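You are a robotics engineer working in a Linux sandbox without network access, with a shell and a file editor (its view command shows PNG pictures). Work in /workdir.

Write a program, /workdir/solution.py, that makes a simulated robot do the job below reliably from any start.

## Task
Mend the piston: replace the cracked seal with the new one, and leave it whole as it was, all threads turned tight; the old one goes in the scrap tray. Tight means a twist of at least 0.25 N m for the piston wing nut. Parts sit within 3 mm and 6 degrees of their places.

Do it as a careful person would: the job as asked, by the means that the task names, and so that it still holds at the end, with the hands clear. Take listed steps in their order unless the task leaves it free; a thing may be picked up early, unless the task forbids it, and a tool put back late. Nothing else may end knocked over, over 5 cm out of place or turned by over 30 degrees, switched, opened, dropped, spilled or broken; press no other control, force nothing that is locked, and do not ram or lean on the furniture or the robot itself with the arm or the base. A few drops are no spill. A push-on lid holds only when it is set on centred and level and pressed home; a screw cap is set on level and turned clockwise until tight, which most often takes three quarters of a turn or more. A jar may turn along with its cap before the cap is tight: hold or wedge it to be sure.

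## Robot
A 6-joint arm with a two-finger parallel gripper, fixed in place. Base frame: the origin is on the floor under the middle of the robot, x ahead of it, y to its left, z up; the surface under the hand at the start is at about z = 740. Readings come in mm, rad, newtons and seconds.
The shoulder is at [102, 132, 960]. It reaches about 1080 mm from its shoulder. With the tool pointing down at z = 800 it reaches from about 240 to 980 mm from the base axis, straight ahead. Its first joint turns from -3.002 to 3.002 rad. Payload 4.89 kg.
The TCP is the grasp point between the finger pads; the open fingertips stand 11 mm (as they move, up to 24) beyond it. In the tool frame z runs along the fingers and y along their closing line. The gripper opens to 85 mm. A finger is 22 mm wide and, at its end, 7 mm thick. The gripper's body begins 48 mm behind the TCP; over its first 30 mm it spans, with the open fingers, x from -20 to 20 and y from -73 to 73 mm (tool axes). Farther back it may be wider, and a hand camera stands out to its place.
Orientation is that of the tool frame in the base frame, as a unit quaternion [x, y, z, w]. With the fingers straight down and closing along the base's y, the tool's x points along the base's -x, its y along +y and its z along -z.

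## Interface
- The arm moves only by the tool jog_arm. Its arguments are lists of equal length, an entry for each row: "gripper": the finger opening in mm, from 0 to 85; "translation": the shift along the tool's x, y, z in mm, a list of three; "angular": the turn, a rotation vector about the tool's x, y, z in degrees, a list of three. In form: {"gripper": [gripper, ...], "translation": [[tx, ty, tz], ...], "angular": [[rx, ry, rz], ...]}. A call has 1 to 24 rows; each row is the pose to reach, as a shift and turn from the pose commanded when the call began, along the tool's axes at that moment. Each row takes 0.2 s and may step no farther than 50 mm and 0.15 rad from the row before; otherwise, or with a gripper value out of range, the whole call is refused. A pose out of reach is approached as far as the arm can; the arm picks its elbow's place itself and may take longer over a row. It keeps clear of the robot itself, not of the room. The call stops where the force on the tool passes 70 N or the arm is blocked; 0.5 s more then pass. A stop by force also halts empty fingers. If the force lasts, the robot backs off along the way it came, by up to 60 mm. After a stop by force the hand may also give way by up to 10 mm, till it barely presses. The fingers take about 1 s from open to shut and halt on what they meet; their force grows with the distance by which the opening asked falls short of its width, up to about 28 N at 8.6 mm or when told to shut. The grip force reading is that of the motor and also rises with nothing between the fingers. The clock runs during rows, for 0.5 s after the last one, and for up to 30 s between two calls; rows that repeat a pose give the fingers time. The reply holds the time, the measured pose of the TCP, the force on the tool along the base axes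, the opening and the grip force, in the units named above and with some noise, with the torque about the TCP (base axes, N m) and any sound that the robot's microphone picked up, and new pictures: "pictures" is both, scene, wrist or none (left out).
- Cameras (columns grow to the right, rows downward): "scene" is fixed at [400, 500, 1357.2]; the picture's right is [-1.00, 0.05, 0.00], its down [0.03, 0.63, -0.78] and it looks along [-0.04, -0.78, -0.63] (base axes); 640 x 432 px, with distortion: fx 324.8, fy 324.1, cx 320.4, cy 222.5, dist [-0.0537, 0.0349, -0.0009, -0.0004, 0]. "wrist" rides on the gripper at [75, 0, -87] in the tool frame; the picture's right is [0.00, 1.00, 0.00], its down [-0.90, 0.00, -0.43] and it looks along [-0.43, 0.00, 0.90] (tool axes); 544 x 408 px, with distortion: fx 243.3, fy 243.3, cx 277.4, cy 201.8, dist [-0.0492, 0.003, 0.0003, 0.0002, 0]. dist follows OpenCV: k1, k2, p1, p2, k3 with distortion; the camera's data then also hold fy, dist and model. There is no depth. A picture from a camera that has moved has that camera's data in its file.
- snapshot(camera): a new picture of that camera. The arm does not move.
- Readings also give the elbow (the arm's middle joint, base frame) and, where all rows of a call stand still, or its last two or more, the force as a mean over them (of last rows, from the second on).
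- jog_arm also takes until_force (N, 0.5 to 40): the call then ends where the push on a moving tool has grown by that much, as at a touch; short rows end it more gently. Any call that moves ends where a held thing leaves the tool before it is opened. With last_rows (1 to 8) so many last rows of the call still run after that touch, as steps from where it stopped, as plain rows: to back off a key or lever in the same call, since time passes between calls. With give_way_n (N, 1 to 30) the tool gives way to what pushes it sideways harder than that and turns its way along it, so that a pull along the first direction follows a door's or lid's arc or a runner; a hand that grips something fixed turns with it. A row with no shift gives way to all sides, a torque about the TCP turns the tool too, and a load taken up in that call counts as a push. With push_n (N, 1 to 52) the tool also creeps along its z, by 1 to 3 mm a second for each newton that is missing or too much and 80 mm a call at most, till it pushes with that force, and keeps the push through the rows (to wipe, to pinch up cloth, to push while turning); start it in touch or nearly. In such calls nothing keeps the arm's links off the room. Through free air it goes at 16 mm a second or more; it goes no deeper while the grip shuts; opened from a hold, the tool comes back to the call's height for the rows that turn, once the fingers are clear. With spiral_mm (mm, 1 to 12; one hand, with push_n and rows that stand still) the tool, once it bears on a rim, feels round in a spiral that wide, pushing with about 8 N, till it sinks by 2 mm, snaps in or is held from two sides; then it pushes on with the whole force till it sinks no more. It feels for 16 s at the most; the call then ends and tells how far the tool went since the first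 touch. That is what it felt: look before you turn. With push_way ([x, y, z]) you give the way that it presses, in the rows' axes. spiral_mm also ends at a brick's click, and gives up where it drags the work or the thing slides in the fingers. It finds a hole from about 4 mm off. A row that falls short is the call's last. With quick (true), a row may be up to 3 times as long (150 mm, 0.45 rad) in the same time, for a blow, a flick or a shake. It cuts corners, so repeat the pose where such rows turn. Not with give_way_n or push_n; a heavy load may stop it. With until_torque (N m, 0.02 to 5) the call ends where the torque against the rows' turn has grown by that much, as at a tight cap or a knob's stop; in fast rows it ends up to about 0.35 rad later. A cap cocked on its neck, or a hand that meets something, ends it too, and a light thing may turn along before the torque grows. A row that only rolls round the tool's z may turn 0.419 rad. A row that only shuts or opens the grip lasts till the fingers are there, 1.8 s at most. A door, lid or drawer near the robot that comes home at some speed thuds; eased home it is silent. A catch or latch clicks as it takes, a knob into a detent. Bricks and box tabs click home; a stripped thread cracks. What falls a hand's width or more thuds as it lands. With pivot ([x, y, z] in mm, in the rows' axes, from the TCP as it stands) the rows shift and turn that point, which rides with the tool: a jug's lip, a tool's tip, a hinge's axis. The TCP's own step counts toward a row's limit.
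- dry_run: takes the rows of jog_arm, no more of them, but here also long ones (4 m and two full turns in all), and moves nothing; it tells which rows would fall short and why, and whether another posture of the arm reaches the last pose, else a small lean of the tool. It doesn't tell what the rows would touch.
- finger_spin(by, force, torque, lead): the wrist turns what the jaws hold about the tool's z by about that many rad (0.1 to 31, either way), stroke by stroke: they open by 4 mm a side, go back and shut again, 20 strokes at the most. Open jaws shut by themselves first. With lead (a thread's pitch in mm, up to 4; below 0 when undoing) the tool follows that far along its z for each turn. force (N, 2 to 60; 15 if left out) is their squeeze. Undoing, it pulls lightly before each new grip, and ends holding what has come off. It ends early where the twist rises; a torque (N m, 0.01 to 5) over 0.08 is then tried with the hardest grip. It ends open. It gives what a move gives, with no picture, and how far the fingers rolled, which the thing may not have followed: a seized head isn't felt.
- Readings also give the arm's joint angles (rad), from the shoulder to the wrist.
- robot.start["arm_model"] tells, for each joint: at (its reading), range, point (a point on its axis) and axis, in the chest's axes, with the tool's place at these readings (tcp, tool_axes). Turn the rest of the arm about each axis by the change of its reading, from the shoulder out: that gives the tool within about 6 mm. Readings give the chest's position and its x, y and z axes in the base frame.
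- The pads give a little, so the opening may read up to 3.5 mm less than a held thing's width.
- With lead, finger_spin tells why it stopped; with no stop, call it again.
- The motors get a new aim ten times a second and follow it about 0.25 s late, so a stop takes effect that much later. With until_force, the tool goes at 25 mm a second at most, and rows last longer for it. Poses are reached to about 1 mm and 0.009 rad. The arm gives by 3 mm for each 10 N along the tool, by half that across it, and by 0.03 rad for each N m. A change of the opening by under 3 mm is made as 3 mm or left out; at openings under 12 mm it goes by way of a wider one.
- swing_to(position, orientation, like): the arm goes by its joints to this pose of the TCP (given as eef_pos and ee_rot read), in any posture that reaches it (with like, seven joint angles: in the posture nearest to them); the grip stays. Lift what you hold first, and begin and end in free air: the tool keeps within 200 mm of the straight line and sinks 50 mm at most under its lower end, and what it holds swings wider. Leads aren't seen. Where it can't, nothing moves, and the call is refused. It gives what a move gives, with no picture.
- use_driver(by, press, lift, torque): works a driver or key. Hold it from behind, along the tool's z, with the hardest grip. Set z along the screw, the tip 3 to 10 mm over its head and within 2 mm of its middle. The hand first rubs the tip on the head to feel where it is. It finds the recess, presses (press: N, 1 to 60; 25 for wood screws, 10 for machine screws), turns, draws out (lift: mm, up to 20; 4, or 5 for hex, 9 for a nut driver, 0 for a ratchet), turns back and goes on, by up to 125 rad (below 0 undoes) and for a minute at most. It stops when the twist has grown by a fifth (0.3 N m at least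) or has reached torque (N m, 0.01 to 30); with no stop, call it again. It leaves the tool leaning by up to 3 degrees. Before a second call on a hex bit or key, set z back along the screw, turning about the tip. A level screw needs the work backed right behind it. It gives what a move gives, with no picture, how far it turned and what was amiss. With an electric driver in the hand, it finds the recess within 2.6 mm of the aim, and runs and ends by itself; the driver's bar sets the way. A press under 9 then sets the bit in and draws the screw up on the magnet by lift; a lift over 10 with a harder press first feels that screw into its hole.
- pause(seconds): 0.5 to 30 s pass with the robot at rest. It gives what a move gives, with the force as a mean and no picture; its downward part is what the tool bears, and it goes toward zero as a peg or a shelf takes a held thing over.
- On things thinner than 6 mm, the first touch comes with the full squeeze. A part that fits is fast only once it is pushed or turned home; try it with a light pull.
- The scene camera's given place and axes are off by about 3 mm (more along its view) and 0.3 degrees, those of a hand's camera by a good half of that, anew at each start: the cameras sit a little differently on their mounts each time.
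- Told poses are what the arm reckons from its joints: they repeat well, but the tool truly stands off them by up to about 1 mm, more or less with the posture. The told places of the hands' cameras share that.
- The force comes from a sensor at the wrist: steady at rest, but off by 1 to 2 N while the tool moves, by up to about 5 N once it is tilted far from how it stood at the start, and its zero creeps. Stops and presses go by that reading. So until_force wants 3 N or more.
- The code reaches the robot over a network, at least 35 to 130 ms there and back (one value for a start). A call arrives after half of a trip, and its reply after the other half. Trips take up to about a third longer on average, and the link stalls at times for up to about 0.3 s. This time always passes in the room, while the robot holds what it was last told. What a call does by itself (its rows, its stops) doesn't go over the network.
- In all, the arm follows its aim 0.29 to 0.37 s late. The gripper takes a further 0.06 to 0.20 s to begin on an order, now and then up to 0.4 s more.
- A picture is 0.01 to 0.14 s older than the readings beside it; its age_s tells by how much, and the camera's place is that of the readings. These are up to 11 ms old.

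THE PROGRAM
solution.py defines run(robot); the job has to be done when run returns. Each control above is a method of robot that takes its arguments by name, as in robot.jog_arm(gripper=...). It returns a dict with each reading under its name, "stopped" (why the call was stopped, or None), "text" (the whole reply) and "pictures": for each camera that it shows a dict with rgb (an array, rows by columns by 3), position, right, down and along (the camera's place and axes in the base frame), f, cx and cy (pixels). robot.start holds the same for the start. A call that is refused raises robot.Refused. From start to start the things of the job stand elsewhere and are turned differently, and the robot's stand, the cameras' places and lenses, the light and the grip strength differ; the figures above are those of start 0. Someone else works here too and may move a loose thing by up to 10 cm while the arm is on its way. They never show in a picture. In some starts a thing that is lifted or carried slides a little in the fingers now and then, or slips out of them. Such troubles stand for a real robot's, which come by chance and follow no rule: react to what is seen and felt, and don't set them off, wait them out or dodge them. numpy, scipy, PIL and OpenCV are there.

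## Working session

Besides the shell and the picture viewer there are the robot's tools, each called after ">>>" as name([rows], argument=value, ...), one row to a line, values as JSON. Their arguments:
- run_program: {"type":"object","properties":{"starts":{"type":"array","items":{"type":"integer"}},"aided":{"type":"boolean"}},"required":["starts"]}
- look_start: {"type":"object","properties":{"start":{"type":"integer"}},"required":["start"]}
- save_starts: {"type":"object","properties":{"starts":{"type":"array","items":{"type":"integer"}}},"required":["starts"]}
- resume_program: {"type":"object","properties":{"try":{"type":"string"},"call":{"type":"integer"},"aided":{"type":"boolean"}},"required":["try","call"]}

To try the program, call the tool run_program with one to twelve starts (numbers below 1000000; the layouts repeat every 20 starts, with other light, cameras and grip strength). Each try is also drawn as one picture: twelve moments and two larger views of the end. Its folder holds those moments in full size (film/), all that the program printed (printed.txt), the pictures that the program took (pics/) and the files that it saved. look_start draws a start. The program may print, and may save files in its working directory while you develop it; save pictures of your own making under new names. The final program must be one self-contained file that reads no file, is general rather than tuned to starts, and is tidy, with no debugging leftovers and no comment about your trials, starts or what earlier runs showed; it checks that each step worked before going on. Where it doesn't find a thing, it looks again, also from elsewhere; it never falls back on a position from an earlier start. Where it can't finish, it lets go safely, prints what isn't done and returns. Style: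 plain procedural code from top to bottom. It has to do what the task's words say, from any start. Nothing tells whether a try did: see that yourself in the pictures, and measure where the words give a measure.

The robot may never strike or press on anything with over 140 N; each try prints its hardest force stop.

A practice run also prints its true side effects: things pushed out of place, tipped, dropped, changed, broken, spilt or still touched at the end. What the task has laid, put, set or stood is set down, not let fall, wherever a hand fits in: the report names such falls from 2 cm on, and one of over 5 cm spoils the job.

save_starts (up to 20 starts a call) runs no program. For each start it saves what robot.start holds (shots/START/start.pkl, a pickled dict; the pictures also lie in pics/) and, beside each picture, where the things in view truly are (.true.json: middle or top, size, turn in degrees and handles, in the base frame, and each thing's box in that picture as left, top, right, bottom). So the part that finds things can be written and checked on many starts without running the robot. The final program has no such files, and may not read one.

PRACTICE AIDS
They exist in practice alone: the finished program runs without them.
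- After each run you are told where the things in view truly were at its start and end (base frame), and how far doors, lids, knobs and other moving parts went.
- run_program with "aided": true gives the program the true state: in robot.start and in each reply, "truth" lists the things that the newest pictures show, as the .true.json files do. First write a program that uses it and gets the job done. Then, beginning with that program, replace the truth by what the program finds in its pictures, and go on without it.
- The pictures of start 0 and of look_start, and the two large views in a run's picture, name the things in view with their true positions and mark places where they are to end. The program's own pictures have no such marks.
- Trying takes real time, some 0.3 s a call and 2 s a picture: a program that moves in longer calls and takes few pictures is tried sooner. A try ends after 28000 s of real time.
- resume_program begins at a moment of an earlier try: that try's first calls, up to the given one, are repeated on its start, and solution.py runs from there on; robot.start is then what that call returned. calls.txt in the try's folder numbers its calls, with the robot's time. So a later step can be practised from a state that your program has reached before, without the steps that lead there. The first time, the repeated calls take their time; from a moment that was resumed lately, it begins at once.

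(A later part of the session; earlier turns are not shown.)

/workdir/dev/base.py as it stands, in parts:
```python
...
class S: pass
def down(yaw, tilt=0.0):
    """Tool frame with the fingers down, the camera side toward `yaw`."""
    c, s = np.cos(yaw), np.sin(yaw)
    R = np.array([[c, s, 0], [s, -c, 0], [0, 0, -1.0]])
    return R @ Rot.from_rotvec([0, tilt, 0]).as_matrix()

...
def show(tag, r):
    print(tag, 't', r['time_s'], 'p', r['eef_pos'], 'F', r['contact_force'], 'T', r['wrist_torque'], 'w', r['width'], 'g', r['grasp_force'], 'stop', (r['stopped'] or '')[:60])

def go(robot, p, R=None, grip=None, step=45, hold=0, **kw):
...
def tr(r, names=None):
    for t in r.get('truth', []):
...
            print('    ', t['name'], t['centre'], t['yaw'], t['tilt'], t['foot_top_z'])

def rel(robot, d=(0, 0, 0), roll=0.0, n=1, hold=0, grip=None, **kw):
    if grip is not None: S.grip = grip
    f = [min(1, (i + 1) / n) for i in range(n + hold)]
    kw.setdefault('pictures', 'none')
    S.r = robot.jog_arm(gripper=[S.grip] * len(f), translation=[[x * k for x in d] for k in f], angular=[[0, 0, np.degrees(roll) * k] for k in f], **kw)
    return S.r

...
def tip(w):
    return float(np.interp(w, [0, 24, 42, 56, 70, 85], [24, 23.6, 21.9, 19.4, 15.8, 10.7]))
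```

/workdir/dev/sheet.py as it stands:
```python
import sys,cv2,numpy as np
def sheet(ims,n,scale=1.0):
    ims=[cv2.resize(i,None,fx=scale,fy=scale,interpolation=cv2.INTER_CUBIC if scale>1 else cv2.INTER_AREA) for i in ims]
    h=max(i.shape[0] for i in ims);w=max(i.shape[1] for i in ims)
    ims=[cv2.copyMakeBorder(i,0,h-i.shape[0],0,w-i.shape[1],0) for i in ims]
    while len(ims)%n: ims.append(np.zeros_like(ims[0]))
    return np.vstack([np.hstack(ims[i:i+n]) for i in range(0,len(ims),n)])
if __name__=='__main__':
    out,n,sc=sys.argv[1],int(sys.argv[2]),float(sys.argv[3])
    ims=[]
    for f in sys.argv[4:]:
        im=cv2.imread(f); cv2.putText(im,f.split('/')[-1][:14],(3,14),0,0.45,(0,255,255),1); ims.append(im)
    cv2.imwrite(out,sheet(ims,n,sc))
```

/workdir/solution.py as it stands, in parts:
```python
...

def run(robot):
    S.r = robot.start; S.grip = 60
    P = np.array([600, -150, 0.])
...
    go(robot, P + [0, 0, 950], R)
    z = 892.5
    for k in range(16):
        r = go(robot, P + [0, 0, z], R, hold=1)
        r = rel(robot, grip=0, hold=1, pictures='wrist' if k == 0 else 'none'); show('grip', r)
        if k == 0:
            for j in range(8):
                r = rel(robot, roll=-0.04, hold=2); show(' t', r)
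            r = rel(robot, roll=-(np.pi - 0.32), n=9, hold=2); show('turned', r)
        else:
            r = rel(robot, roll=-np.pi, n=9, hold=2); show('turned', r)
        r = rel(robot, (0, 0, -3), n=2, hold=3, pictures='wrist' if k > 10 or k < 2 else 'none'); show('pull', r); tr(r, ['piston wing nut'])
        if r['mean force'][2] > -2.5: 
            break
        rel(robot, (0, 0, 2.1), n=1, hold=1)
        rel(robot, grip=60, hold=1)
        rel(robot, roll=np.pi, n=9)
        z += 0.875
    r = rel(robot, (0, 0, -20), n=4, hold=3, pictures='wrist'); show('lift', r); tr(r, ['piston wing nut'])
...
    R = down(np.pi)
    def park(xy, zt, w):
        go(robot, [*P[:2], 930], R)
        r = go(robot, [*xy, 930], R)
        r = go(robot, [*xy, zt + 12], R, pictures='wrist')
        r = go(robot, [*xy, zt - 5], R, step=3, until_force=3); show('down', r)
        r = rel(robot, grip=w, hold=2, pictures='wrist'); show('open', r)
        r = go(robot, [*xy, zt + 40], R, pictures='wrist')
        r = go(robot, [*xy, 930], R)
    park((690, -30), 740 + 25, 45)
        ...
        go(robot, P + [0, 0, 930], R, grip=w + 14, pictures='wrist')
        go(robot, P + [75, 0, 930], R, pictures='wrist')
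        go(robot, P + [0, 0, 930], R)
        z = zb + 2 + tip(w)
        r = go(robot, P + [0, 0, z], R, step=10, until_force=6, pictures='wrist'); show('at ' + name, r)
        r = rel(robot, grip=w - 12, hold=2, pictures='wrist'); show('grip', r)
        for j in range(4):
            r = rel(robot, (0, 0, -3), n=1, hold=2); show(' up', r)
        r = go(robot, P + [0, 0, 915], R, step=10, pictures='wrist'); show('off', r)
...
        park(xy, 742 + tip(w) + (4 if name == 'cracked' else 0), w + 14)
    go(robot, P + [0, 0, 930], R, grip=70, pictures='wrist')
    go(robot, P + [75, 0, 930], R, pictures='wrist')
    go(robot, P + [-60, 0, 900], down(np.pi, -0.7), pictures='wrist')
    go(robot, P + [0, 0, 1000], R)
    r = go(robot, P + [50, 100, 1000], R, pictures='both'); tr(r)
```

```bash
cd /workdir; cat runs/006_start0/printed.txt | grep -v -e scrap -e leaflet | cut -c1-150
```

```text
[-0.511, 0.305, 0.0, 1.897, 2.203, 1.571, -2.087]
grip t 6.2 p [599.7, -149.7, 891.9] F [1.1, -0.7, 0.0] T [0.02, 0.14, 0.01] w 23.5 g 27.9 stop None
 t t 7.6 p [599.7, -149.7, 891.9] F [-0.1, -0.6, 0.3] T [0.09, -0.11, -0.07] w 23.5 g 27.8 stop None
 t t 9.0 p [599.7, -149.7, 891.9] F [0.3, -0.5, 0.2] T [0.12, 0.12, -0.09] w 23.5 g 27.8 stop None
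 t t 10.3 p [599.7, -149.8, 891.9] F [-0.4, -0.8, 0.1] T [0.18, -0.04, -0.08] w 23.5 g 27.7 stop None
 t t 11.7 p [599.7, -149.8, 891.9] F [-0.2, 0.4, 0.8] T [0.03, 0.11, -0.05] w 23.5 g 28.2 stop None
 t t 13.0 p [599.7, -149.8, 891.9] F [0.6, -0.9, -0.4] T [0.12, 0.03, -0.03] w 23.1 g 28.1 stop None
 t t 14.4 p [599.6, -149.8, 891.9] F [0.4, -0.5, -0.3] T [0.03, -0.04, 0.04] w 23.1 g 28.2 stop None
 t t 15.7 p [599.6, -149.8, 891.9] F [-0.7, -0.4, 1.6] T [0.16, 0.1, 0.02] w 22.9 g 27.8 stop None
 t t 17.1 p [599.6, -149.8, 891.9] F [0.2, -0.9, -0.5] T [0.1, -0.11, 0.12] w 22.5 g 27.4 stop None
turned t 18.4 p [599.6, -149.8, 892.0] F [-3.2, -2.9, 0.0] T [0.08, 0.07, -0.05] w 22.1 g 27.6 stop None
pull t 20.2 p [599.6, -149.8, 892.0] F [-1.8, -4.0, -7.3] T [0.11, -0.01, -0.03] w 22.1 g 27.7 stop None
     piston wing nut [600.0, -150.0, 879.0] -55.0 0 [867.0, 890.0]
[-0.511, 0.302, 0.0, 1.897, 2.201, 1.571, -2.084]
grip t 32.2 p [599.9, -149.6, 893.3] F [-1.0, -0.4, -0.3] T [0.07, 0.02, 0.01] w 23.1 g 27.5 stop None
turned t 33.6 p [599.8, -149.8, 893.5] F [-3.7, -2.8, -0.3] T [0.05, 0.03, -0.04] w 23.1 g 28.0 stop None
pull t 35.3 p [599.8, -149.8, 893.5] F [-3.0, -3.2, -4.8] T [0.02, -0.04, -0.01] w 23.1 g 27.8 stop None
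     piston wing nut [600.0, -150.0, 879.0] -1.0 0 [867.0, 890.0]
[-0.511, 0.302, 0.0, 1.895, 2.197, 1.573, -2.079]
grip t 47.8 p [599.8, -149.2, 894.5] F [0.0, -0.4, -0.3] T [0.1, 0.01, 0.01] w 48.1 g 27.7 stop None
turned t 49.1 p [599.3, -149.9, 894.8] F [-4.3, -3.8, -0.3] T [0.11, -0.03, -0.05] w 48.1 g 27.4 stop None
pull t 50.9 p [599.3, -149.9, 894.8] F [-3.1, -3.9, -4.9] T [0.05, -0.07, -0.02] w 48.1 g 27.6 stop None
     piston wing nut [600.0, -150.0, 879.0] 55.0 0 [868.0, 891.0]
[-0.515, 0.3, 0.0, 1.894, 2.194, 1.567, -2.087]
grip t 62.7 p [599.8, -150.1, 895.3] F [-3.0, -0.2, 0.1] T [0.08, 0.02, -0.04] w 23.1 g 28.3 stop None
turned t 64.0 p [599.8, -150.1, 895.5] F [-0.8, -0.3, -0.5] T [0.17, -0.1, -0.04] w 23.1 g 28.1 stop None
pull t 65.8 p [599.8, -150.1, 895.5] F [-0.9, -0.8, -6.4] T [0.13, -0.09, 0.0] w 23.1 g 28.1 stop None
     piston wing nut [600.0, -150.0, 879.0] 112.0 0 [868.0, 891.0]
[-0.511, 0.297, 0.0, 1.897, 2.199, 1.571, -2.086]
grip t 79.2 p [599.8, -150.5, 896.1] F [-1.0, -0.8, -0.1] T [-0.05, -0.01, -0.01] w 22.1 g 27.6 stop None
turned t 80.5 p [600.3, -150.2, 896.3] F [-3.9, -3.5, -0.1] T [0.13, 0.01, -0.04] w 22.1 g 28.4 stop None
pull t 82.3 p [600.3, -150.2, 896.3] F [-2.4, -4.2, -7.1] T [0.05, 0.0, -0.05] w 22.1 g 27.6 stop None
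     piston wing nut [600.0, -150.0, 880.0] 168.0 0 [868.0, 891.0]
[-0.513, 0.297, 0.0, 1.892, 2.192, 1.567, -2.086]
grip t 94.5 p [599.7, -149.9, 897.4] F [0.1, 0.2, 0.0] T [0.0, 0.04, 0.0] w 47.7 g 27.9 stop None
turned t 95.9 p [599.7, -149.9, 897.7] F [-4.5, -0.1, 2.7] T [0.12, -0.04, -0.06] w 47.7 g 27.5 stop None
pull t 97.6 p [599.8, -150.0, 897.7] F [-2.8, -1.1, -4.4] T [0.13, -0.02, -0.02] w 47.7 g 26.6 stop None
     piston wing nut [600.0, -150.0, 880.0] -135.0 0 [868.0, 891.0]
[-0.513, 0.3, 0.0, 1.887, 2.182, 1.569, -2.086]
grip t 108.8 p [599.7, -150.2, 897.4] F [-0.1, -0.6, -0.3] T [0.08, 0.04, -0.04] w 23.5 g 28.0 stop None
turned t 110.2 p [599.8, -150.1, 897.7] F [-0.3, -3.6, -0.2] T [0.13, -0.02, -0.05] w 23.5 g 27.6 stop None
pull t 111.9 p [599.8, -150.1, 897.7] F [0.9, -4.0, -4.8] T [0.05, -0.02, -0.05] w 23.5 g 27.8 stop None
     piston wing nut [600.0, -150.0, 880.0] -73.0 0 [869.0, 892.0]
[-0.513, 0.297, 0.0, 1.887, 2.183, 1.567, -2.08]
grip t 123.6 p [599.8, -150.3, 898.7] F [-2.4, -0.8, -0.5] T [0.11, 0.11, -0.03] w 22.1 g 27.9 stop None
turned t 125.0 p [599.9, -150.2, 898.9] F [-3.6, -3.3, -0.1] T [0.15, 0.02, -0.06] w 22.1 g 27.8 stop None
pull t 126.8 p [599.9, -150.2, 898.9] F [-1.8, -4.1, -7.1] T [0.08, -0.01, -0.06] w 22.1 g 27.7 stop None
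     piston wing nut [600.0, -150.0, 880.0] -12.0 0 [869.0, 892.0]
[-0.513, 0.293, 0.0, 1.888, 2.183, 1.569, -2.086]
grip t 139.1 p [599.7, -150.0, 899.9] F [-0.8, -0.3, 3.3] T [0.1, -0.03, 0.0] w 47.7 g 27.7 stop None
turned t 140.4 p [599.9, -150.3, 899.9] F [-3.1, -3.1, 2.6] T [0.14, 0.04, -0.05] w 47.7 g 27.6 stop None
pull t 142.2 p [600.0, -150.3, 899.9] F [-1.7, -4.4, -4.5] T [0.16, -0.03, -0.03] w 47.7 g 27.7 stop None
     piston wing nut [600.0, -150.0, 881.0] 44.0 0 [869.0, 892.0]
[-0.511, 0.291, 0.0, 1.888, 2.183, 1.573, -2.079]
grip t 153.8 p [599.8, -149.8, 900.6] F [-1.9, -0.7, 0.0] T [0.01, 0.07, -0.01] w 23.5 g 28.1 stop None
turned t 155.1 p [599.6, -149.9, 900.8] F [-1.5, -3.6, 2.2] T [0.12, 0.03, -0.06] w 23.5 g 27.3 stop None
pull t 156.9 p [599.6, -149.8, 900.8] F [0.3, -4.2, -5.0] T [0.08, -0.04, -0.06] w 23.5 g 27.3 stop None
     piston wing nut [600.0, -150.0, 881.0] 107.0 0 [870.0, 893.0]
[-0.513, 0.291, 0.0, 1.888, 2.182, 1.567, -2.08]
grip t 168.6 p [599.7, -149.8, 901.3] F [-2.3, -0.5, 0.2] T [0.05, 0.13, -0.03] w 22.1 g 27.9 stop None
turned t 170.0 p [599.5, -149.8, 901.6] F [-3.0, -2.8, 0.3] T [0.09, 0.13, -0.05] w 22.1 g 27.7 stop None
pull t 171.8 p [599.5, -149.8, 901.6] F [-1.7, -3.4, -4.4] T [0.08, 0.14, -0.05] w 22.1 g 27.5 stop None
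     piston wing nut [600.0, -150.0, 881.0] 168.0 0 [870.0, 893.0]
[-0.513, 0.291, 0.0, 1.883, 2.175, 1.571, -2.086]
grip t 184.1 p [599.8, -150.4, 902.2] F [-0.4, -0.3, -0.3] T [0.06, -0.04, 0.01] w 47.7 g 28.0 stop None
turned t 185.5 p [600.0, -150.2, 902.4] F [-3.2, -2.7, -0.3] T [0.09, -0.02, -0.05] w 47.7 g 28.0 stop None
pull t 187.2 p [600.0, -150.2, 902.4] F [-1.4, -3.9, -7.3] T [0.05, 0.01, -0.04] w 47.7 g 27.5 stop None
     piston wing nut [600.0, -150.0, 882.0] -135.0 0 [870.0, 893.0]
[-0.511, 0.29, 0.0, 1.885, 2.175, 1.573, -2.079]
grip t 199.4 p [599.7, -149.2, 905.0] F [-2.4, 0.8, 6.3] T [0.13, 0.08, 0.04] w 4.0 g 24.3 stop None
turned t 200.7 p [599.2, -149.3, 905.2] F [-4.0, -2.0, 7.9] T [0.14, 0.14, -0.07] w 4.0 g 24.4 stop None
pull t 202.5 p [599.2, -149.2, 905.3] F [-2.5, -3.2, 0.8] T [0.13, 0.1, -0.02] w 4.0 g 23.8 stop None
     piston wing nut [600.0, -150.0, 882.0] -34.0 0 [871.0, 894.0]
lift t 203.9 p [600.6, -148.6, 925.6] F [-0.4, 0.2, -0.1] T [0.0, -0.02, -0.02] w 0.0 g 17.5 stop stopped in row 5: the held thing left the tool; the 
     piston wing nut [600.0, -150.0, 882.0] -35.0 0 [871.0, 894.0]
down t 213.6 p [689.9, -30.1, 763.6] F [0.2, -0.3, 0.6] T [0.06, 0.0, -0.01] w 0.0 g 17.2 stop stopped in row 6: the force on the tool changed by as m
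open t 215.8 p [689.9, -30.2, 763.8] F [0.1, -0.1, 0.1] T [0.04, 0.02, 0.0] w 45.1 g 0.1 stop None
     seal [492.0, 14.0, 747.0] 137.0 0 [740.0, 754.0]
     piston spacer [600.0, -150.0, 841.0] -90.0 0 [829.0, 853.0]
     seal [600.0, -150.0, 850.0] -90.0 0 [843.0, 857.0]
     brass follower [600.0, -150.0, 862.0] -90.0 0 [857.0, 867.0]
     piston wing nut [600.0, -150.0, 882.0] -35.0 0 [871.0, 894.0]
     cracked seal [600.0, -150.0, 822.0] -90.0 0 [815.0, 829.0]
at follower t 224.7 p [600.5, -150.0, 880.8] F [0.4, -0.4, -0.1] T [0.09, 0.07, 0.01] w 56.5 g 0.0 stop None
grip t 226.5 p [600.6, -150.1, 881.0] F [0.1, 0.7, -0.1] T [-0.03, 0.0, 0.01] w 42.0 g 27.6 stop None
 up t 227.8 p [600.3, -150.1, 883.1] F [-0.1, 0.3, -1.2] T [-0.02, -0.01, 0.0] w 42.0 g 27.7 stop None
 up t 229.2 p [600.4, -150.2, 884.8] F [0.3, -0.9, -6.6] T [0.14, 0.03, -0.01] w 42.0 g 28.1 stop None
 up t 230.6 p [600.4, -150.2, 884.8] F [0.2, -1.1, -16.0] T [0.13, 0.05, -0.01] w 42.0 g 27.7 stop None
 up t 231.9 p [600.5, -150.3, 885.9] F [-0.4, -0.8, -22.2] T [0.08, 0.03, -0.02] w 42.0 g 28.0 stop None
off t 233.1 p [600.0, -150.2, 917.5] F [0.3, -0.2, -0.8] T [0.07, 0.04, -0.02] w 30.4 g 0.2 stop stopped in row 3: the held thing left the tool; the c
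     seal [492.0, 14.0, 747.0] 137.0 0 [740.0, 754.0]
     piston spacer [600.0, -150.0, 841.0] -90.0 0 [829.0, 853.0]
     seal [600.0, -150.0, 850.0] -90.0 0 [843.0, 857.0]
     brass follower [600.0, -150.0, 862.0] -89.0 0 [857.0, 867.0]
     piston wing nut [600.0, -150.0, 882.0] -35.0 0 [871.0, 894.0]
     cracked seal [600.0, -150.0, 822.0] -90.0 0 [815.0, 829.0]
down t 239.0 p [600.2, -29.8, 763.1] F [-0.1, -0.4, 0.4] T [0.09, 0.0, 0.0] w 30.4 g 0.0 stop stopped in row 6: the force on the tool changed by as mu
open t 240.7 p [600.2, -29.8, 763.1] F [-0.1, -0.5, 0.1] T [0.1, -0.02, 0.0] w 56.5 g 0.0 stop None
     seal [492.0, 14.0, 747.0] 137.0 0 [740.0, 754.0]
     piston spacer [600.0, -150.0, 841.0] -90.0 0 [829.0, 853.0]
     seal [600.0, -150.0, 850.0] -90.0 0 [843.0, 857.0]
     brass follower [600.0, -150.0, 862.0] -89.0 0 [857.0, 867.0]
     piston wing nut [600.0, -150.0, 882.0] -35.0 0 [871.0, 894.0]
     cracked seal [600.0, -150.0, 822.0] -90.0 0 [815.0, 829.0]
at seal t 250.1 p [600.4, -150.2, 864.7] F [0.0, -0.6, 0.1] T [0.11, 0.0, 0.01] w 70.3 g 0.0 stop None
grip t 252.1 p [600.4, -150.2, 864.7] F [-0.1, -0.6, 0.7] T [0.12, -0.01, 0.01] w 55.6 g 27.9 stop None
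 up t 253.4 p [600.3, -149.8, 866.3] F [-0.4, -0.4, -3.9] T [0.13, 0.03, 0.01] w 55.6 g 28.1 stop None
 up t 254.8 p [600.2, -149.8, 868.4] F [-0.2, -0.5, -6.5] T [0.09, 0.0, -0.01] w 55.6 g 28.1 stop None
 up t 256.1 p [600.2, -149.8, 868.4] F [-0.1, -0.7, -15.4] T [0.06, 0.01, -0.02] w 55.6 g 27.8 stop None
 up t 257.5 p [600.4, -149.9, 869.9] F [-0.1, -0.3, -20.2] T [0.05, 0.1, -0.01] w 55.2 g 27.7 stop None
off t 258.5 p [601.2, -150.6, 900.4] F [0.0, -0.1, -0.7] T [0.04, 0.02, -0.01] w 44.3 g 0.0 stop stopped in row 3: the held thing left the tool; the c
     seal [492.0, 14.0, 747.0] 137.0 0 [740.0, 754.0]
     piston spacer [600.0, -150.0, 841.0] -90.0 0 [829.0, 853.0]
     seal [600.0, -150.0, 852.0] -91.0 5 [842.0, 862.0]
     brass follower [600.0, -149.0, 864.0] -89.0 5 [857.0, 871.0]
     piston wing nut [600.0, -150.0, 882.0] -35.0 0 [871.0, 894.0]
     cracked seal [600.0, -150.0, 822.0] -90.0 0 [815.0, 829.0]
down t 266.5 p [600.3, 60.0, 761.4] F [-0.6, -0.4, -0.1] T [0.09, -0.07, 0.0] w 44.3 g 0.0 stop stopped in row 6: the force on the tool changed by as 
open t 268.3 p [600.3, 60.0, 761.4] F [-0.5, -0.7, -1.0] T [0.12, -0.06, -0.01] w 70.3 g 0.0 stop None
     seal [492.0, 14.0, 747.0] 137.0 0 [740.0, 754.0]
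     piston spacer [600.0, -150.0, 841.0] -90.0 0 [829.0, 853.0]
     seal [600.0, -150.0, 852.0] -91.0 5 [842.0, 862.0]
     brass follower [600.0, -149.0, 864.0] -89.0 5 [857.0, 871.0]
     piston wing nut [600.0, -150.0, 882.0] -35.0 0 [871.0, 894.0]
     cracked seal [600.0, -150.0, 822.0] -90.0 0 [815.0, 829.0]
at spacer t 278.7 p [600.2, -149.6, 852.0] F [0.4, -0.1, 0.1] T [0.05, 0.07, 0.02] w 60.5 g 0.0 stop None
grip t 280.4 p [600.1, -149.8, 852.2] F [0.4, -0.5, 0.9] T [0.02, 0.07, 0.04] w 55.6 g 27.8 stop None
 up t 281.8 p [600.1, -149.3, 853.6] F [-1.2, 0.1, -5.1] T [0.12, -0.03, 0.01] w 55.6 g 27.7 stop None
 up t 283.1 p [600.1, -149.3, 853.6] F [-0.1, -0.9, -12.2] T [0.04, 0.02, 0.0] w 55.6 g 27.6 stop None
 up t 284.5 p [599.8, -150.3, 855.3] F [0.3, -3.7, -16.5] T [0.07, 0.05, 0.01] w 55.6 g 27.5 stop None
 up t 285.8 p [599.8, -150.6, 856.3] F [1.4, -5.3, -22.6] T [0.16, 0.05, 0.03] w 55.6 g 28.1 stop None
off t 287.3 p [599.0, -150.8, 872.3] F [2.7, -1.5, -5.9] T [0.14, 0.08, -0.03] w 54.8 g 27.4 stop stopped in row 4: the force on the tool passed its l
     seal [492.0, 14.0, 747.0] 137.0 0 [740.0, 754.0]
     piston spacer [600.0, -150.0, 841.0] -90.0 0 [829.0, 853.0]
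     seal [600.0, -151.0, 854.0] -95.0 0 [847.0, 861.0]
     brass follower [600.0, -150.0, 866.0] -89.0 0 [861.0, 871.0]
     piston wing nut [600.0, -150.0, 882.0] -36.0 0 [871.0, 894.0]
     cracked seal [600.0, -150.0, 822.0] -90.0 0 [815.0, 829.0]
     lettered back board [625.0, -592.0, 794.0] 0.0 0 [750.0, 839.0]
down t 311.8 p [688.1, 54.6, 762.8] F [0.1, -0.5, -0.7] T [0.09, 0.04, -0.01] w 34.0 g 0.0 stop stopped in row 22: the force on the tool changed by as
open t 313.6 p [688.1, 54.4, 762.8] F [0.0, -0.6, -0.6] T [0.1, 0.02, -0.01] w 60.1 g 0.0 stop None
     seal [492.0, 14.0, 747.0] 137.0 0 [740.0, 754.0]
     piston spacer [600.0, -150.0, 841.0] -89.0 0 [829.0, 853.0]
     seal [600.0, -149.0, 850.0] -93.0 0 [843.0, 857.0]
     brass follower [600.0, -149.0, 862.0] -55.0 0 [857.0, 867.0]
     piston wing nut [600.0, -150.0, 883.0] 101.0 0 [871.0, 894.0]
     cracked seal [600.0, -150.0, 822.0] -89.0 0 [815.0, 829.0]
at cracked t 324.6 p [600.0, -149.7, 845.5] F [-0.3, -0.5, 0.8] T [0.12, -0.03, 0.01] w 69.9 g 0.1 stop stopped in row 10: the force on the tool chang
grip t 326.4 p [599.9, -150.2, 845.6] F [0.0, -0.5, 0.4] T [0.18, 0.01, 0.01] w 64.0 g 24.1 stop None
 up t 327.7 p [599.9, -150.2, 845.6] F [0.4, -1.2, -8.9] T [0.15, 0.02, -0.01] w 64.0 g 23.9 stop None
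 up t 329.1 p [599.9, -150.2, 845.7] F [-0.1, -1.1, -18.4] T [0.12, -0.02, 0.0] w 64.0 g 24.2 stop None
 up t 330.4 p [599.9, -150.1, 845.8] F [-0.6, -1.0, -24.6] T [0.2, -0.02, -0.01] w 64.0 g 24.0 stop None
 up t 331.8 p [600.7, -150.2, 854.8] F [1.0, 0.8, -9.8] T [-0.04, -0.05, -0.02] w 55.6 g 27.9 stop None
off t 333.5 p [599.6, -150.0, 886.1] F [-1.4, 0.8, 2.7] T [0.09, 0.01, -0.03] w 47.7 g 7.5 stop stopped in row 6: the force on the tool passed its lim
     seal [492.0, 14.0, 747.0] 137.0 0 [740.0, 754.0]
     piston spacer [600.0, -150.0, 841.0] -89.0 0 [829.0, 853.0]
     seal [601.0, -150.0, 854.0] -105.0 0 [847.0, 861.0]
     brass follower [600.0, -150.0, 866.0] -65.0 0 [861.0, 871.0]
     piston wing nut [600.0, -150.0, 883.0] 96.0 0 [871.0, 894.0]
     cracked seal [600.0, -150.0, 822.0] -89.0 0 [815.0, 829.0]
down t 339.5 p [493.4, -246.5, 765.4] F [0.7, -0.7, 0.3] T [0.1, 0.07, -0.01] w 44.3 g 0.1 stop stopped in row 6: the force on the tool changed by as 
open t 341.5 p [493.4, -246.4, 765.4] F [0.6, -0.6, -0.2] T [0.12, 0.09, -0.01] w 70.3 g 0.0 stop None
     seal [492.0, 14.0, 747.0] 137.0 0 [740.0, 754.0]
     piston spacer [600.0, -150.0, 841.0] -89.0 0 [829.0, 853.0]
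     seal [601.0, -150.0, 854.0] -105.0 0 [847.0, 861.0]
     brass follower [600.0, -150.0, 866.0] -65.0 0 [861.0, 871.0]
     piston wing nut [600.0, -150.0, 883.0] 96.0 0 [871.0, 894.0]
     cracked seal [600.0, -150.0, 822.0] -89.0 0 [815.0, 829.0]
     post knob [470.0, -595.0, 753.0] -90.0 0 [740.0, 766.0]
     lettered back board [625.0, -592.0, 794.0] 0.0 0 [750.0, 839.0]
     board holder [625.0, -630.0, 754.0] 0.0 0 [740.0, 768.0]
     post knob [470.0, -655.0, 753.0] -90.0 0 [740.0, 766.0]
     sloping side board [625.0, -668.0, 785.0] 0.0 0 [750.0, 820.0]
     seal [492.0, 14.0, 747.0] 137.0 0 [740.0, 754.0]
     piston spacer [600.0, -150.0, 841.0] -89.0 0 [829.0, 853.0]
     seal [601.0, -150.0, 854.0] -105.0 0 [847.0, 861.0]
     brass follower [600.0, -150.0, 866.0] -65.0 0 [861.0, 871.0]
     piston wing nut [600.0, -150.0, 883.0] 96.0 0 [871.0, 894.0]
     cracked seal [600.0, -150.0, 822.0] -89.0 0 [815.0, 829.0]
```

```bash
cd /workdir; python3 - <<'E'
s=open('solution.py').read()
s=s.replace("R = down(np.pi * 1.5)","R = down(np.pi * 0.5)")
s=s.replace("r = go(robot, P + [0, 0, z], R, hold=1); print(r['joint angles'])","r = go(robot, P + [0, 0, z], R, hold=1)")
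s=s.replace("""            break
        rel(robot, (0, 0, 2.1)""","""            break
        rel(robot, (0, 0, 2.1)""")
s=s.replace("    R = down(np.pi)\n    def park","    if r['width'] < 20 or r['mean force'][2] < -3: return\n    R = down(np.pi)\n    def park")
s=s.replace("if 'centre' in t and (names is None or t['name'] in names):","if 'centre' in t and t['name'] in (names or ['seal','piston spacer','brass follower','piston wing nut','cracked seal']):")
s=s.replace("'stop', r['stopped'])","'stop', (r['stopped'] or '')[:60])")
s=s.replace("r = rel(robot, grip=w, hold=2, pictures='wrist'); show('open', r); tr(r)","r = rel(robot, grip=w, hold=2, pictures='wrist'); show('open', r)")
s=s.replace("show('off', r); tr(r)","show('off', r)\n        if r['stopped']: return")
open('solution.py','w').write(s)
open('dev/base.py','w').write(s[:s.index('def run(')])
E
```

```text
(no output)
```

>>> run_program(starts=[0], aided=true)

```text
start 0: the program ran to its end; ended at 316 s after 178 calls; force stops 0; side effects: none; picture: runs/007_start0/film.png
truly, at the start (base frame, mm): seal middle [492.0, 14.0, 747.0], turned 137.0 degrees; piston spacer middle [600.0, -150.0, 841.0], turned -90.0 degrees; seal middle [600.0, -150.0, 850.0], turned -90.0 degrees; brass follower middle [600.0, -150.0, 862.0], turned -90.0 degrees; piston wing nut middle [600.0, -150.0, 878.0], turned -90.0 degrees; cracked seal middle [600.0, -150.0, 822.0], turned -90.0 degrees; scrap top [493.0, -247.0, 744.0], turned -113.0 degrees; scrap tray middle [493.0, -247.0, 753.0], turned -113.0 degrees
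truly, at the end (base frame, mm): seal middle [492.0, 14.0, 747.0], turned 137.0 degrees; piston spacer middle [690.0, 60.0, 752.0], turned -90.0 degrees; seal middle [600.0, 60.0, 747.0], turned -91.0 degrees; brass follower middle [600.0, -30.0, 745.0], turned -90.0 degrees; piston wing nut middle [690.0, -31.0, 751.0], turned -23.0 degrees; cracked seal middle [494.0, -247.0, 751.0], turned -91.0 degrees; scrap top [493.0, -247.0, 744.0], turned -113.0 degrees; pump piston leaflet middle [912.0, -208.0, 873.0], turned -78.0 degrees; scrap tray middle [493.0, -247.0, 753.0], turned -113.0 degrees
[599.9, 59.9, 761.2] F [0.2, -1.2, 0.2] T [0.22, 0.01, -0.01] w 55.6 g 27.7 stop stopped in row 6: the force on the tool changed by as much a
open t 245.7 p [599.9, 59.9, 761.3] F [-0.1, -1.4, -0.2] T [0.23, -0.02, -0.01] w 70.3 g 0.1 stop 
at spacer t 257.8 p [599.9, -149.3, 852.4] F [-0.2, -0.8, -0.3] T [0.14, 0.0, 0.0] w 60.5 g 0.0 stop 
grip t 259.5 p [599.9, -149.3, 852.5] F [0.0, -0.4, 0.0] T [0.07, 0.03, 0.01] w 45.6 g 27.7 stop 
 up t 260.9 p [599.7, -149.1, 855.2] F [0.4, -0.4, -1.6] T [0.07, 0.05, -0.01] w 45.6 g 27.6 stop 
 up t 262.2 p [599.7, -149.4, 858.7] F [0.0, -0.3, -1.4] T [0.06, 0.01, 0.0] w 45.6 g 27.6 stop 
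 up t 263.6 p [599.8, -149.4, 861.3] F [0.4, -0.4, -1.6] T [0.07, 0.05, -0.02] w 45.6 g 27.9 stop 
 up t 264.9 p [599.8, -149.3, 863.9] F [0.0, -0.8, -1.1] T [0.15, 0.02, -0.02] w 45.6 g 27.6 stop 
off t 266.9 p [599.8, -150.0, 915.4] F [0.0, 0.1, -1.6] T [-0.01, 0.01, -0.01] w 45.6 g 28.0 stop 
down t 273.4 p [689.5, 59.8, 763.4] F [0.8, -1.3, -0.4] T [0.22, 0.08, 0.0] w 45.6 g 28.0 stop stopped in row 6: the force on the tool changed by as much a
open t 275.2 p [689.5, 59.8, 763.4] F [0.3, -1.1, -0.4] T [0.19, 0.06, 0.0] w 60.1 g 0.2 stop 
at cracked t 286.6 p [599.8, -149.1, 836.5] F [0.6, -0.3, 0.1] T [0.05, 0.08, 0.01] w 69.9 g 0.1 stop 
grip t 288.4 p [599.6, -149.3, 836.6] F [0.3, -1.2, 0.2] T [-0.05, 0.14, 0.0] w 55.6 g 27.6 stop 
 up t 289.8 p [599.5, -149.2, 837.4] F [0.1, 0.1, -4.1] T [0.08, 0.08, -0.01] w 55.6 g 27.5 stop 
 up t 291.1 p [599.7, -149.3, 841.2] F [-0.2, -0.4, -3.9] T [0.1, 0.01, -0.01] w 55.6 g 27.4 stop 
 up t 292.5 p [599.7, -149.4, 845.3] F [-0.5, -0.3, -3.9] T [0.07, -0.05, -0.01] w 55.6 g 27.7 stop 
 up t 293.9 p [599.7, -149.4, 848.3] F [0.0, -0.5, -4.3] T [0.1, 0.05, -0.01] w 55.6 g 27.9 stop 
off t 296.0 p [599.9, -150.1, 915.1] F [0.6, -0.8, -0.9] T [0.13, 0.09, -0.01] w 55.6 g 27.9 stop 
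down t 302.9 p [493.5, -247.3, 765.8] F [0.3, 0.2, 1.0] T [0.0, 0.06, 0.01] w 55.6 g 27.4 stop stopped in row 6: the force on the tool changed by as much a
open t 304.6 p [493.5, -247.2, 765.8] F [0.2, -0.1, 0.4] T [0.04, 0.06, 0.01] w 70.3 g 0.1 stop 
     seal [492.0, 14.0, 747.0] 137.0 0 [740.0, 754.0]
     piston spacer [690.0, 60.0, 752.0] -90.0 0 [740.0, 764.0]
     seal [600.0, 60.0, 747.0] -91.0 0 [740.0, 754.0]
     brass follower [600.0, -30.0, 745.0] -90.0 0 [740.0, 750.0]
     piston wing nut [690.0, -31.0, 751.0] -23.0 0 [740.0, 763.0]
     cracked seal [494.0, -247.0, 751.0] -91.0 0 [744.0, 758.0]
```

```bash
cd /workdir; d=$(ls -d runs/* | tail -1); echo $d; grep -v '^ t' $d/printed.txt | cut -c1-130 | sed -n '1,8p;36,75p'
```

```text
runs/007_start0
grip t 6.2 p [599.7, -149.3, 893.0] F [1.8, 0.2, 0.5] T [0.0, -0.1, 0.02] w 23.5 g 27.9 stop 
turned t 20.0 p [599.6, -150.7, 893.4] F [-0.2, -3.5, 1.7] T [0.11, 0.05, -0.03] w 22.1 g 27.5 stop 
pull t 21.8 p [599.7, -150.7, 893.4] F [0.6, -4.6, -5.4] T [0.14, -0.03, -0.03] w 22.1 g 28.2 stop 
     piston wing nut [600.0, -150.0, 879.0] 68.0 0 [868.0, 891.0]
grip t 30.4 p [599.8, -149.7, 893.1] F [-0.9, 0.0, 0.0] T [0.03, 0.0, 0.01] w 22.1 g 28.1 stop 
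turned t 33.4 p [599.8, -150.4, 893.9] F [-0.2, -3.5, 1.5] T [0.1, 0.05, -0.04] w 22.1 g 27.3 stop 
pull t 35.1 p [599.8, -150.4, 893.9] F [1.1, -4.3, -5.6] T [0.08, 0.03, -0.03] w 22.1 g 27.8 stop 
     piston wing nut [600.0, -150.0, 880.0] -112.0 0 [868.0, 891.0]
     piston wing nut [600.0, -150.0, 886.0] 67.0 0 [875.0, 898.0]
grip t 136.8 p [599.8, -149.9, 900.7] F [-0.8, -0.8, -0.1] T [0.13, -0.07, -0.01] w 22.1 g 27.8 stop 
turned t 139.8 p [600.0, -150.1, 901.8] F [-0.2, -4.1, 2.2] T [0.23, 0.1, -0.06] w 22.1 g 28.1 stop 
pull t 141.5 p [600.0, -150.1, 901.8] F [0.8, -5.0, -5.0] T [0.2, 0.0, 0.01] w 22.1 g 28.1 stop 
     piston wing nut [600.0, -150.0, 887.0] -113.0 0 [875.0, 899.0]
grip t 150.3 p [599.8, -150.4, 901.5] F [-2.4, -0.8, -0.6] T [0.14, 0.11, -0.02] w 22.1 g 27.4 stop 
turned t 153.3 p [599.8, -149.4, 902.4] F [-4.6, 2.4, 2.9] T [0.15, -0.05, -0.04] w 22.1 g 27.7 stop 
pull t 155.1 p [599.8, -149.4, 902.4] F [-2.7, 1.8, -3.9] T [0.09, -0.08, -0.02] w 22.1 g 28.0 stop 
     piston wing nut [600.0, -150.0, 888.0] 67.0 0 [876.0, 899.0]
grip t 163.8 p [599.5, -150.1, 902.4] F [0.7, -0.9, -0.3] T [0.12, 0.02, 0.0] w 22.1 g 27.8 stop 
turned t 166.8 p [600.0, -149.8, 903.3] F [0.4, -0.3, 2.4] T [0.09, 0.07, -0.08] w 22.1 g 27.8 stop 
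pull t 168.5 p [600.0, -149.8, 903.3] F [0.4, -0.7, -6.3] T [0.07, 0.07, 0.01] w 22.1 g 26.9 stop 
     piston wing nut [600.0, -150.0, 889.0] -113.0 0 [877.0, 900.0]
grip t 177.1 p [599.8, -149.9, 902.3] F [-0.6, -0.6, 0.2] T [0.1, 0.01, 0.01] w 22.1 g 28.1 stop 
turned t 180.0 p [599.8, -149.9, 902.4] F [-0.3, -0.1, -0.4] T [0.06, -0.02, -0.02] w 22.1 g 27.9 stop 
pull t 181.8 p [599.6, -150.0, 905.1] F [0.1, 0.1, -1.0] T [0.01, 0.02, 0.0] w 22.1 g 27.8 stop 
     piston wing nut [600.0, -150.0, 891.0] 67.0 0 [880.0, 903.0]
lift t 183.9 p [599.8, -150.1, 925.4] F [0.1, -0.5, -1.1] T [0.09, 0.03, -0.02] w 22.1 g 27.8 stop 
     piston wing nut [600.0, -150.0, 912.0] 67.0 0 [900.0, 923.0]
down t 192.3 p [689.5, -30.8, 764.9] F [0.2, -0.4, 0.3] T [0.07, 0.02, -0.01] w 22.1 g 28.2 stop stopped in row 6: the force on th
open t 194.3 p [689.5, -30.8, 764.9] F [0.0, -0.5, 0.0] T [0.08, 0.02, -0.01] w 45.1 g 0.2 stop 
at follower t 203.6 p [600.0, -150.2, 881.0] F [0.2, -0.3, 0.4] T [0.08, 0.04, -0.01] w 56.5 g 0.1 stop 
grip t 205.3 p [599.9, -150.2, 881.1] F [-0.1, 0.1, 0.5] T [0.08, 0.01, 0.0] w 42.0 g 27.5 stop 
 up t 206.7 p [600.0, -150.1, 883.7] F [0.4, -0.3, -1.3] T [0.06, 0.05, -0.01] w 42.0 g 28.1 stop 
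 up t 208.0 p [600.8, -150.1, 886.4] F [-0.8, -0.9, -1.8] T [0.11, 0.03, -0.02] w 42.0 g 27.5 stop 
 up t 209.4 p [600.9, -150.3, 889.2] F [0.1, -0.3, -1.5] T [0.06, 0.06, -0.01] w 42.0 g 27.9 stop 
 up t 210.8 p [600.9, -150.1, 892.8] F [0.3, -0.6, -1.7] T [0.11, 0.05, 0.0] w 42.0 g 27.5 stop 
off t 212.1 p [599.6, -150.2, 915.6] F [0.4, -0.5, -1.8] T [0.09, 0.07, -0.01] w 42.0 g 27.7 stop 
down t 217.9 p [600.4, -29.5, 764.0] F [0.7, 0.1, -0.3] T [0.0, 0.08, 0.01] w 42.0 g 27.9 stop stopped in row 6: the force on the 
open t 219.7 p [600.4, -29.5, 764.0] F [0.3, 0.1, -0.1] T [0.01, 0.05, 0.01] w 56.5 g 0.1 stop 
at seal t 229.1 p [600.4, -149.7, 864.0] F [0.2, 0.3, -0.2] T [-0.02, 0.05, 0.0] w 70.3 g 0.0 stop 
grip t 230.8 p [600.4, -150.0, 864.3] F [0.0, -0.8, 0.2] T [-0.03, 0.0, 0.01] w 55.6 g 27.4 stop 
 up t 232.2 p [600.2, -149.8, 866.1] F [0.3, -0.5, -3.1] T [0.08, 0.07, 0.0] w 55.6 g 28.0 stop 
 up t 233.5 p [600.1, -149.8, 868.9] F [-0.3, -0.6, -3.9] T [0.15, 0.02, -0.01] w 55.6 g 28.2 stop 
 up t 234.9 p [600.3, -149.9, 873.1] F [0.2, -0.3, -4.0] T [0.07, 0.07, -0.01] w 55.6 g 27.9 stop 
 up t 236.2 p [600.3, -149.9, 875.8] F [0.5, -0.8, -3.8] T [0.14, 0.13, -0.01] w 55.6 g 27.9 stop 
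off t 237.8 p [599.3, -149.8, 914.9] F [0.6, -0.9, -1.0] T [0.15, 0.09, -0.01] w 55.6 g 27.8 stop 
down t 244.0 p [599.9, 59.9, 761.2] F [0.2, -1.2, 0.2] T [0.22, 0.01, -0.01] w 55.6 g 27.7 stop stopped in row 6: the force on the
open t 245.7 p [599.9, 59.9, 761.3] F [-0.1, -1.4, -0.2] T [0.23, -0.02, -0.01] w 70.3 g 0.1 stop 
at spacer t 257.8 p [599.9, -149.3, 852.4] F [-0.2, -0.8, -0.3] T [0.14, 0.0, 0.0] w 60.5 g 0.0 stop 
```

```bash
cd /workdir; grep '^ t' runs/007_start0/printed.txt | cut -c1-110; ls runs/007_start0/pics/*_wrist.png | xargs -n1 basename | tr '\n' ' '; tail -3 runs/007_start0/calls.txt; python3 dev/sheet.py v.png 5 0.7 $(ls runs/007_start0/pics/*_wrist.png | tail -40 | awk 'NR<=14 || NR>=20' | head -35 | awk 'NR<=10 || NR>=16 {print}' | tail -25)
```

```text
 t t 7.6 p [599.7, -149.3, 893.0] F [0.6, -0.5, 0.7] T [0.09, 0.15, -0.12] w 23.5 g 27.7 stop 
 t t 9.0 p [599.7, -149.3, 892.9] F [-0.7, -0.4, 1.2] T [0.14, 0.03, -0.11] w 23.5 g 27.9 stop 
 t t 10.3 p [599.6, -149.4, 892.9] F [-0.5, -0.9, -0.2] T [0.16, -0.05, -0.11] w 23.5 g 27.6 stop 
 t t 11.7 p [599.6, -149.4, 892.9] F [-1.3, 0.5, 1.4] T [0.04, 0.05, -0.08] w 23.5 g 27.6 stop 
 t t 13.0 p [599.6, -149.4, 892.9] F [-1.0, -0.3, 0.5] T [0.15, 0.01, -0.05] w 23.1 g 28.0 stop 
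 t t 14.4 p [599.6, -149.4, 892.9] F [0.7, -0.5, -0.3] T [0.06, 0.09, 0.01] w 23.1 g 27.7 stop 
 t t 15.7 p [599.5, -149.4, 892.9] F [-0.8, -0.5, 0.8] T [0.13, -0.06, 0.05] w 22.9 g 27.5 stop 
 t t 17.1 p [599.5, -149.4, 892.9] F [-0.7, -0.5, 0.2] T [0.15, 0.06, 0.08] w 22.5 g 27.6 stop 
000_wrist.png 003_wrist.png 016_wrist.png 025_wrist.png 115_wrist.png 123_wrist.png 125_wrist.png 128_wrist.png 131_wrist.png 132_wrist.png 134_wrist.png 135_wrist.png 137_wrist.png 139_wrist.png 144_wrist.png 148_wrist.png 150_wrist.png 151_wrist.png 153_wrist.png 154_wrist.png 156_wrist.png 158_wrist.png 163_wrist.png 166_wrist.png 169_wrist.png 170_wrist.png 172_wrist.png 173_wrist.png 175_wrist.png 177_wrist.png 182_wrist.png 185_wrist.png 188_wrist.png 189_wrist.png 191_wrist.png 192_wrist.png 194_wrist.png 196_wrist.png 201_wrist.png 204_wrist.png 207_wrist.png 208_wrist.png 210_wrist.png 211_wrist.png 212_wrist.png 214_wrist.png 176 312.6 s jog_arm
177 314.6 s jog_arm
178 315.9 s jog_arm
```

View /workdir/v.png

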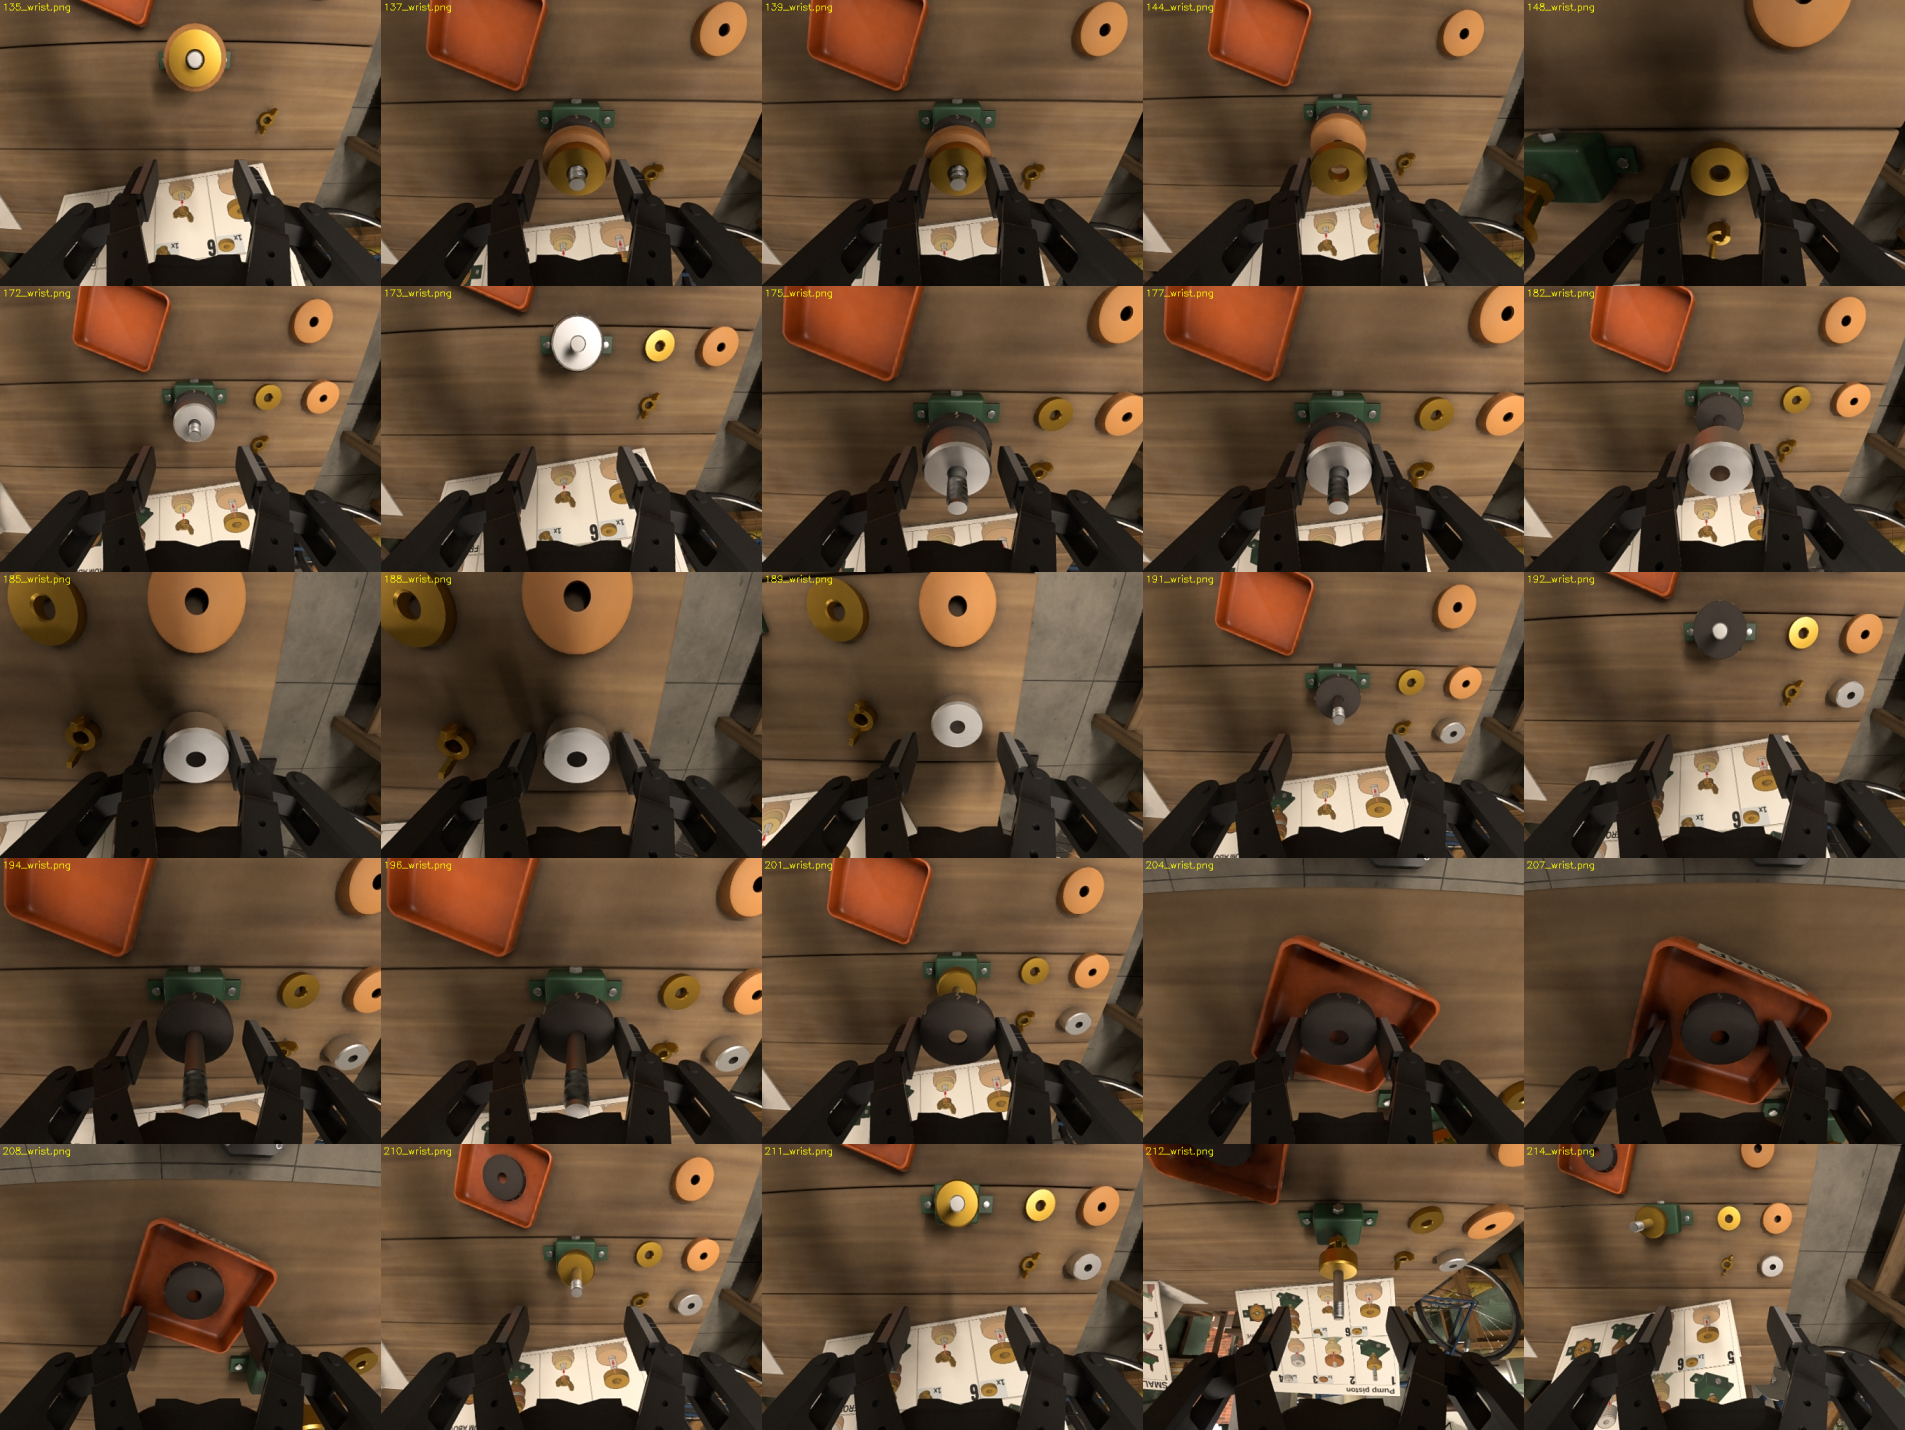

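```bash
cd /workdir; cat dev/base.py > solution.py; cat >> solution.py <<'E'

def run(robot):
    S.r = robot.start; S.grip = 70
    P = np.array([600, -150, 0.])
    R = down(np.pi)
    for name, w, zb, xy, web in [('new', 56, 815, (492, 14), 10), ('spacer', 46, 829, (690, 60), 0), ('seal', 56, 843, (600, 60), 10), ('follower', 42, 857, (600, -30), 0), ('nut', 24, 877, (690, -31), 0)]:
        if name == 'nut': R = down(np.radians(157))
        go(robot, [*xy, 930], R, grip=w + 14)
        go(robot, [*xy, 742 + tip(w)], R, hold=1, pictures='wrist')
        r = rel(robot, grip=0, hold=1, pictures='wrist'); show('grip ' + name, r)
        h = r['eef_pos'][2] - 740; o = np.array(r['eef_pos'][:2]) - xy
        go(robot, [*xy, 930], R)
        go(robot, P + [0, 0, 930], R)
        zt = 878 - web + h
        if name == 'nut': break
        for off in (3, 2, 1.2, 0.6, 0):
            go(robot, P + [o[0] + off, o[1], zt + 8], R, hold=1, pictures='wrist' if off == 0 else 'none')
            r = rel(robot, (0, 0, 16), n=8, until_force=8); print(name, off, 'sunk', round(zt - r['eef_pos'][2], 1), np.round(np.array(r['eef_pos'][:2]) - P[:2] - o, 1), r['contact_force'], bool(r['stopped']))
            if off: rel(robot, (0, 0, -16), n=4)
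        r = go(robot, [*r['eef_pos'][:2], zb + h - 6], R, step=5, until_force=15); print('home', round(r['eef_pos'][2] - h - zb, 1), r['contact_force'])
        r = rel(robot, grip=w + 14, hold=1, pictures='wrist'); tr(r)
        go(robot, P + [0, 0, 930], R)
    R = down(np.pi * 1.5)
    go(robot, P + [0, 0, zt + 8], R, hold=1, pictures='wrist')
    r = rel(robot, (0, 0, 16), n=8, until_force=4, pictures='wrist'); show('on rod', r); print(zt); tr(r, ['piston wing nut'])
E
```

```text
(no output)
```

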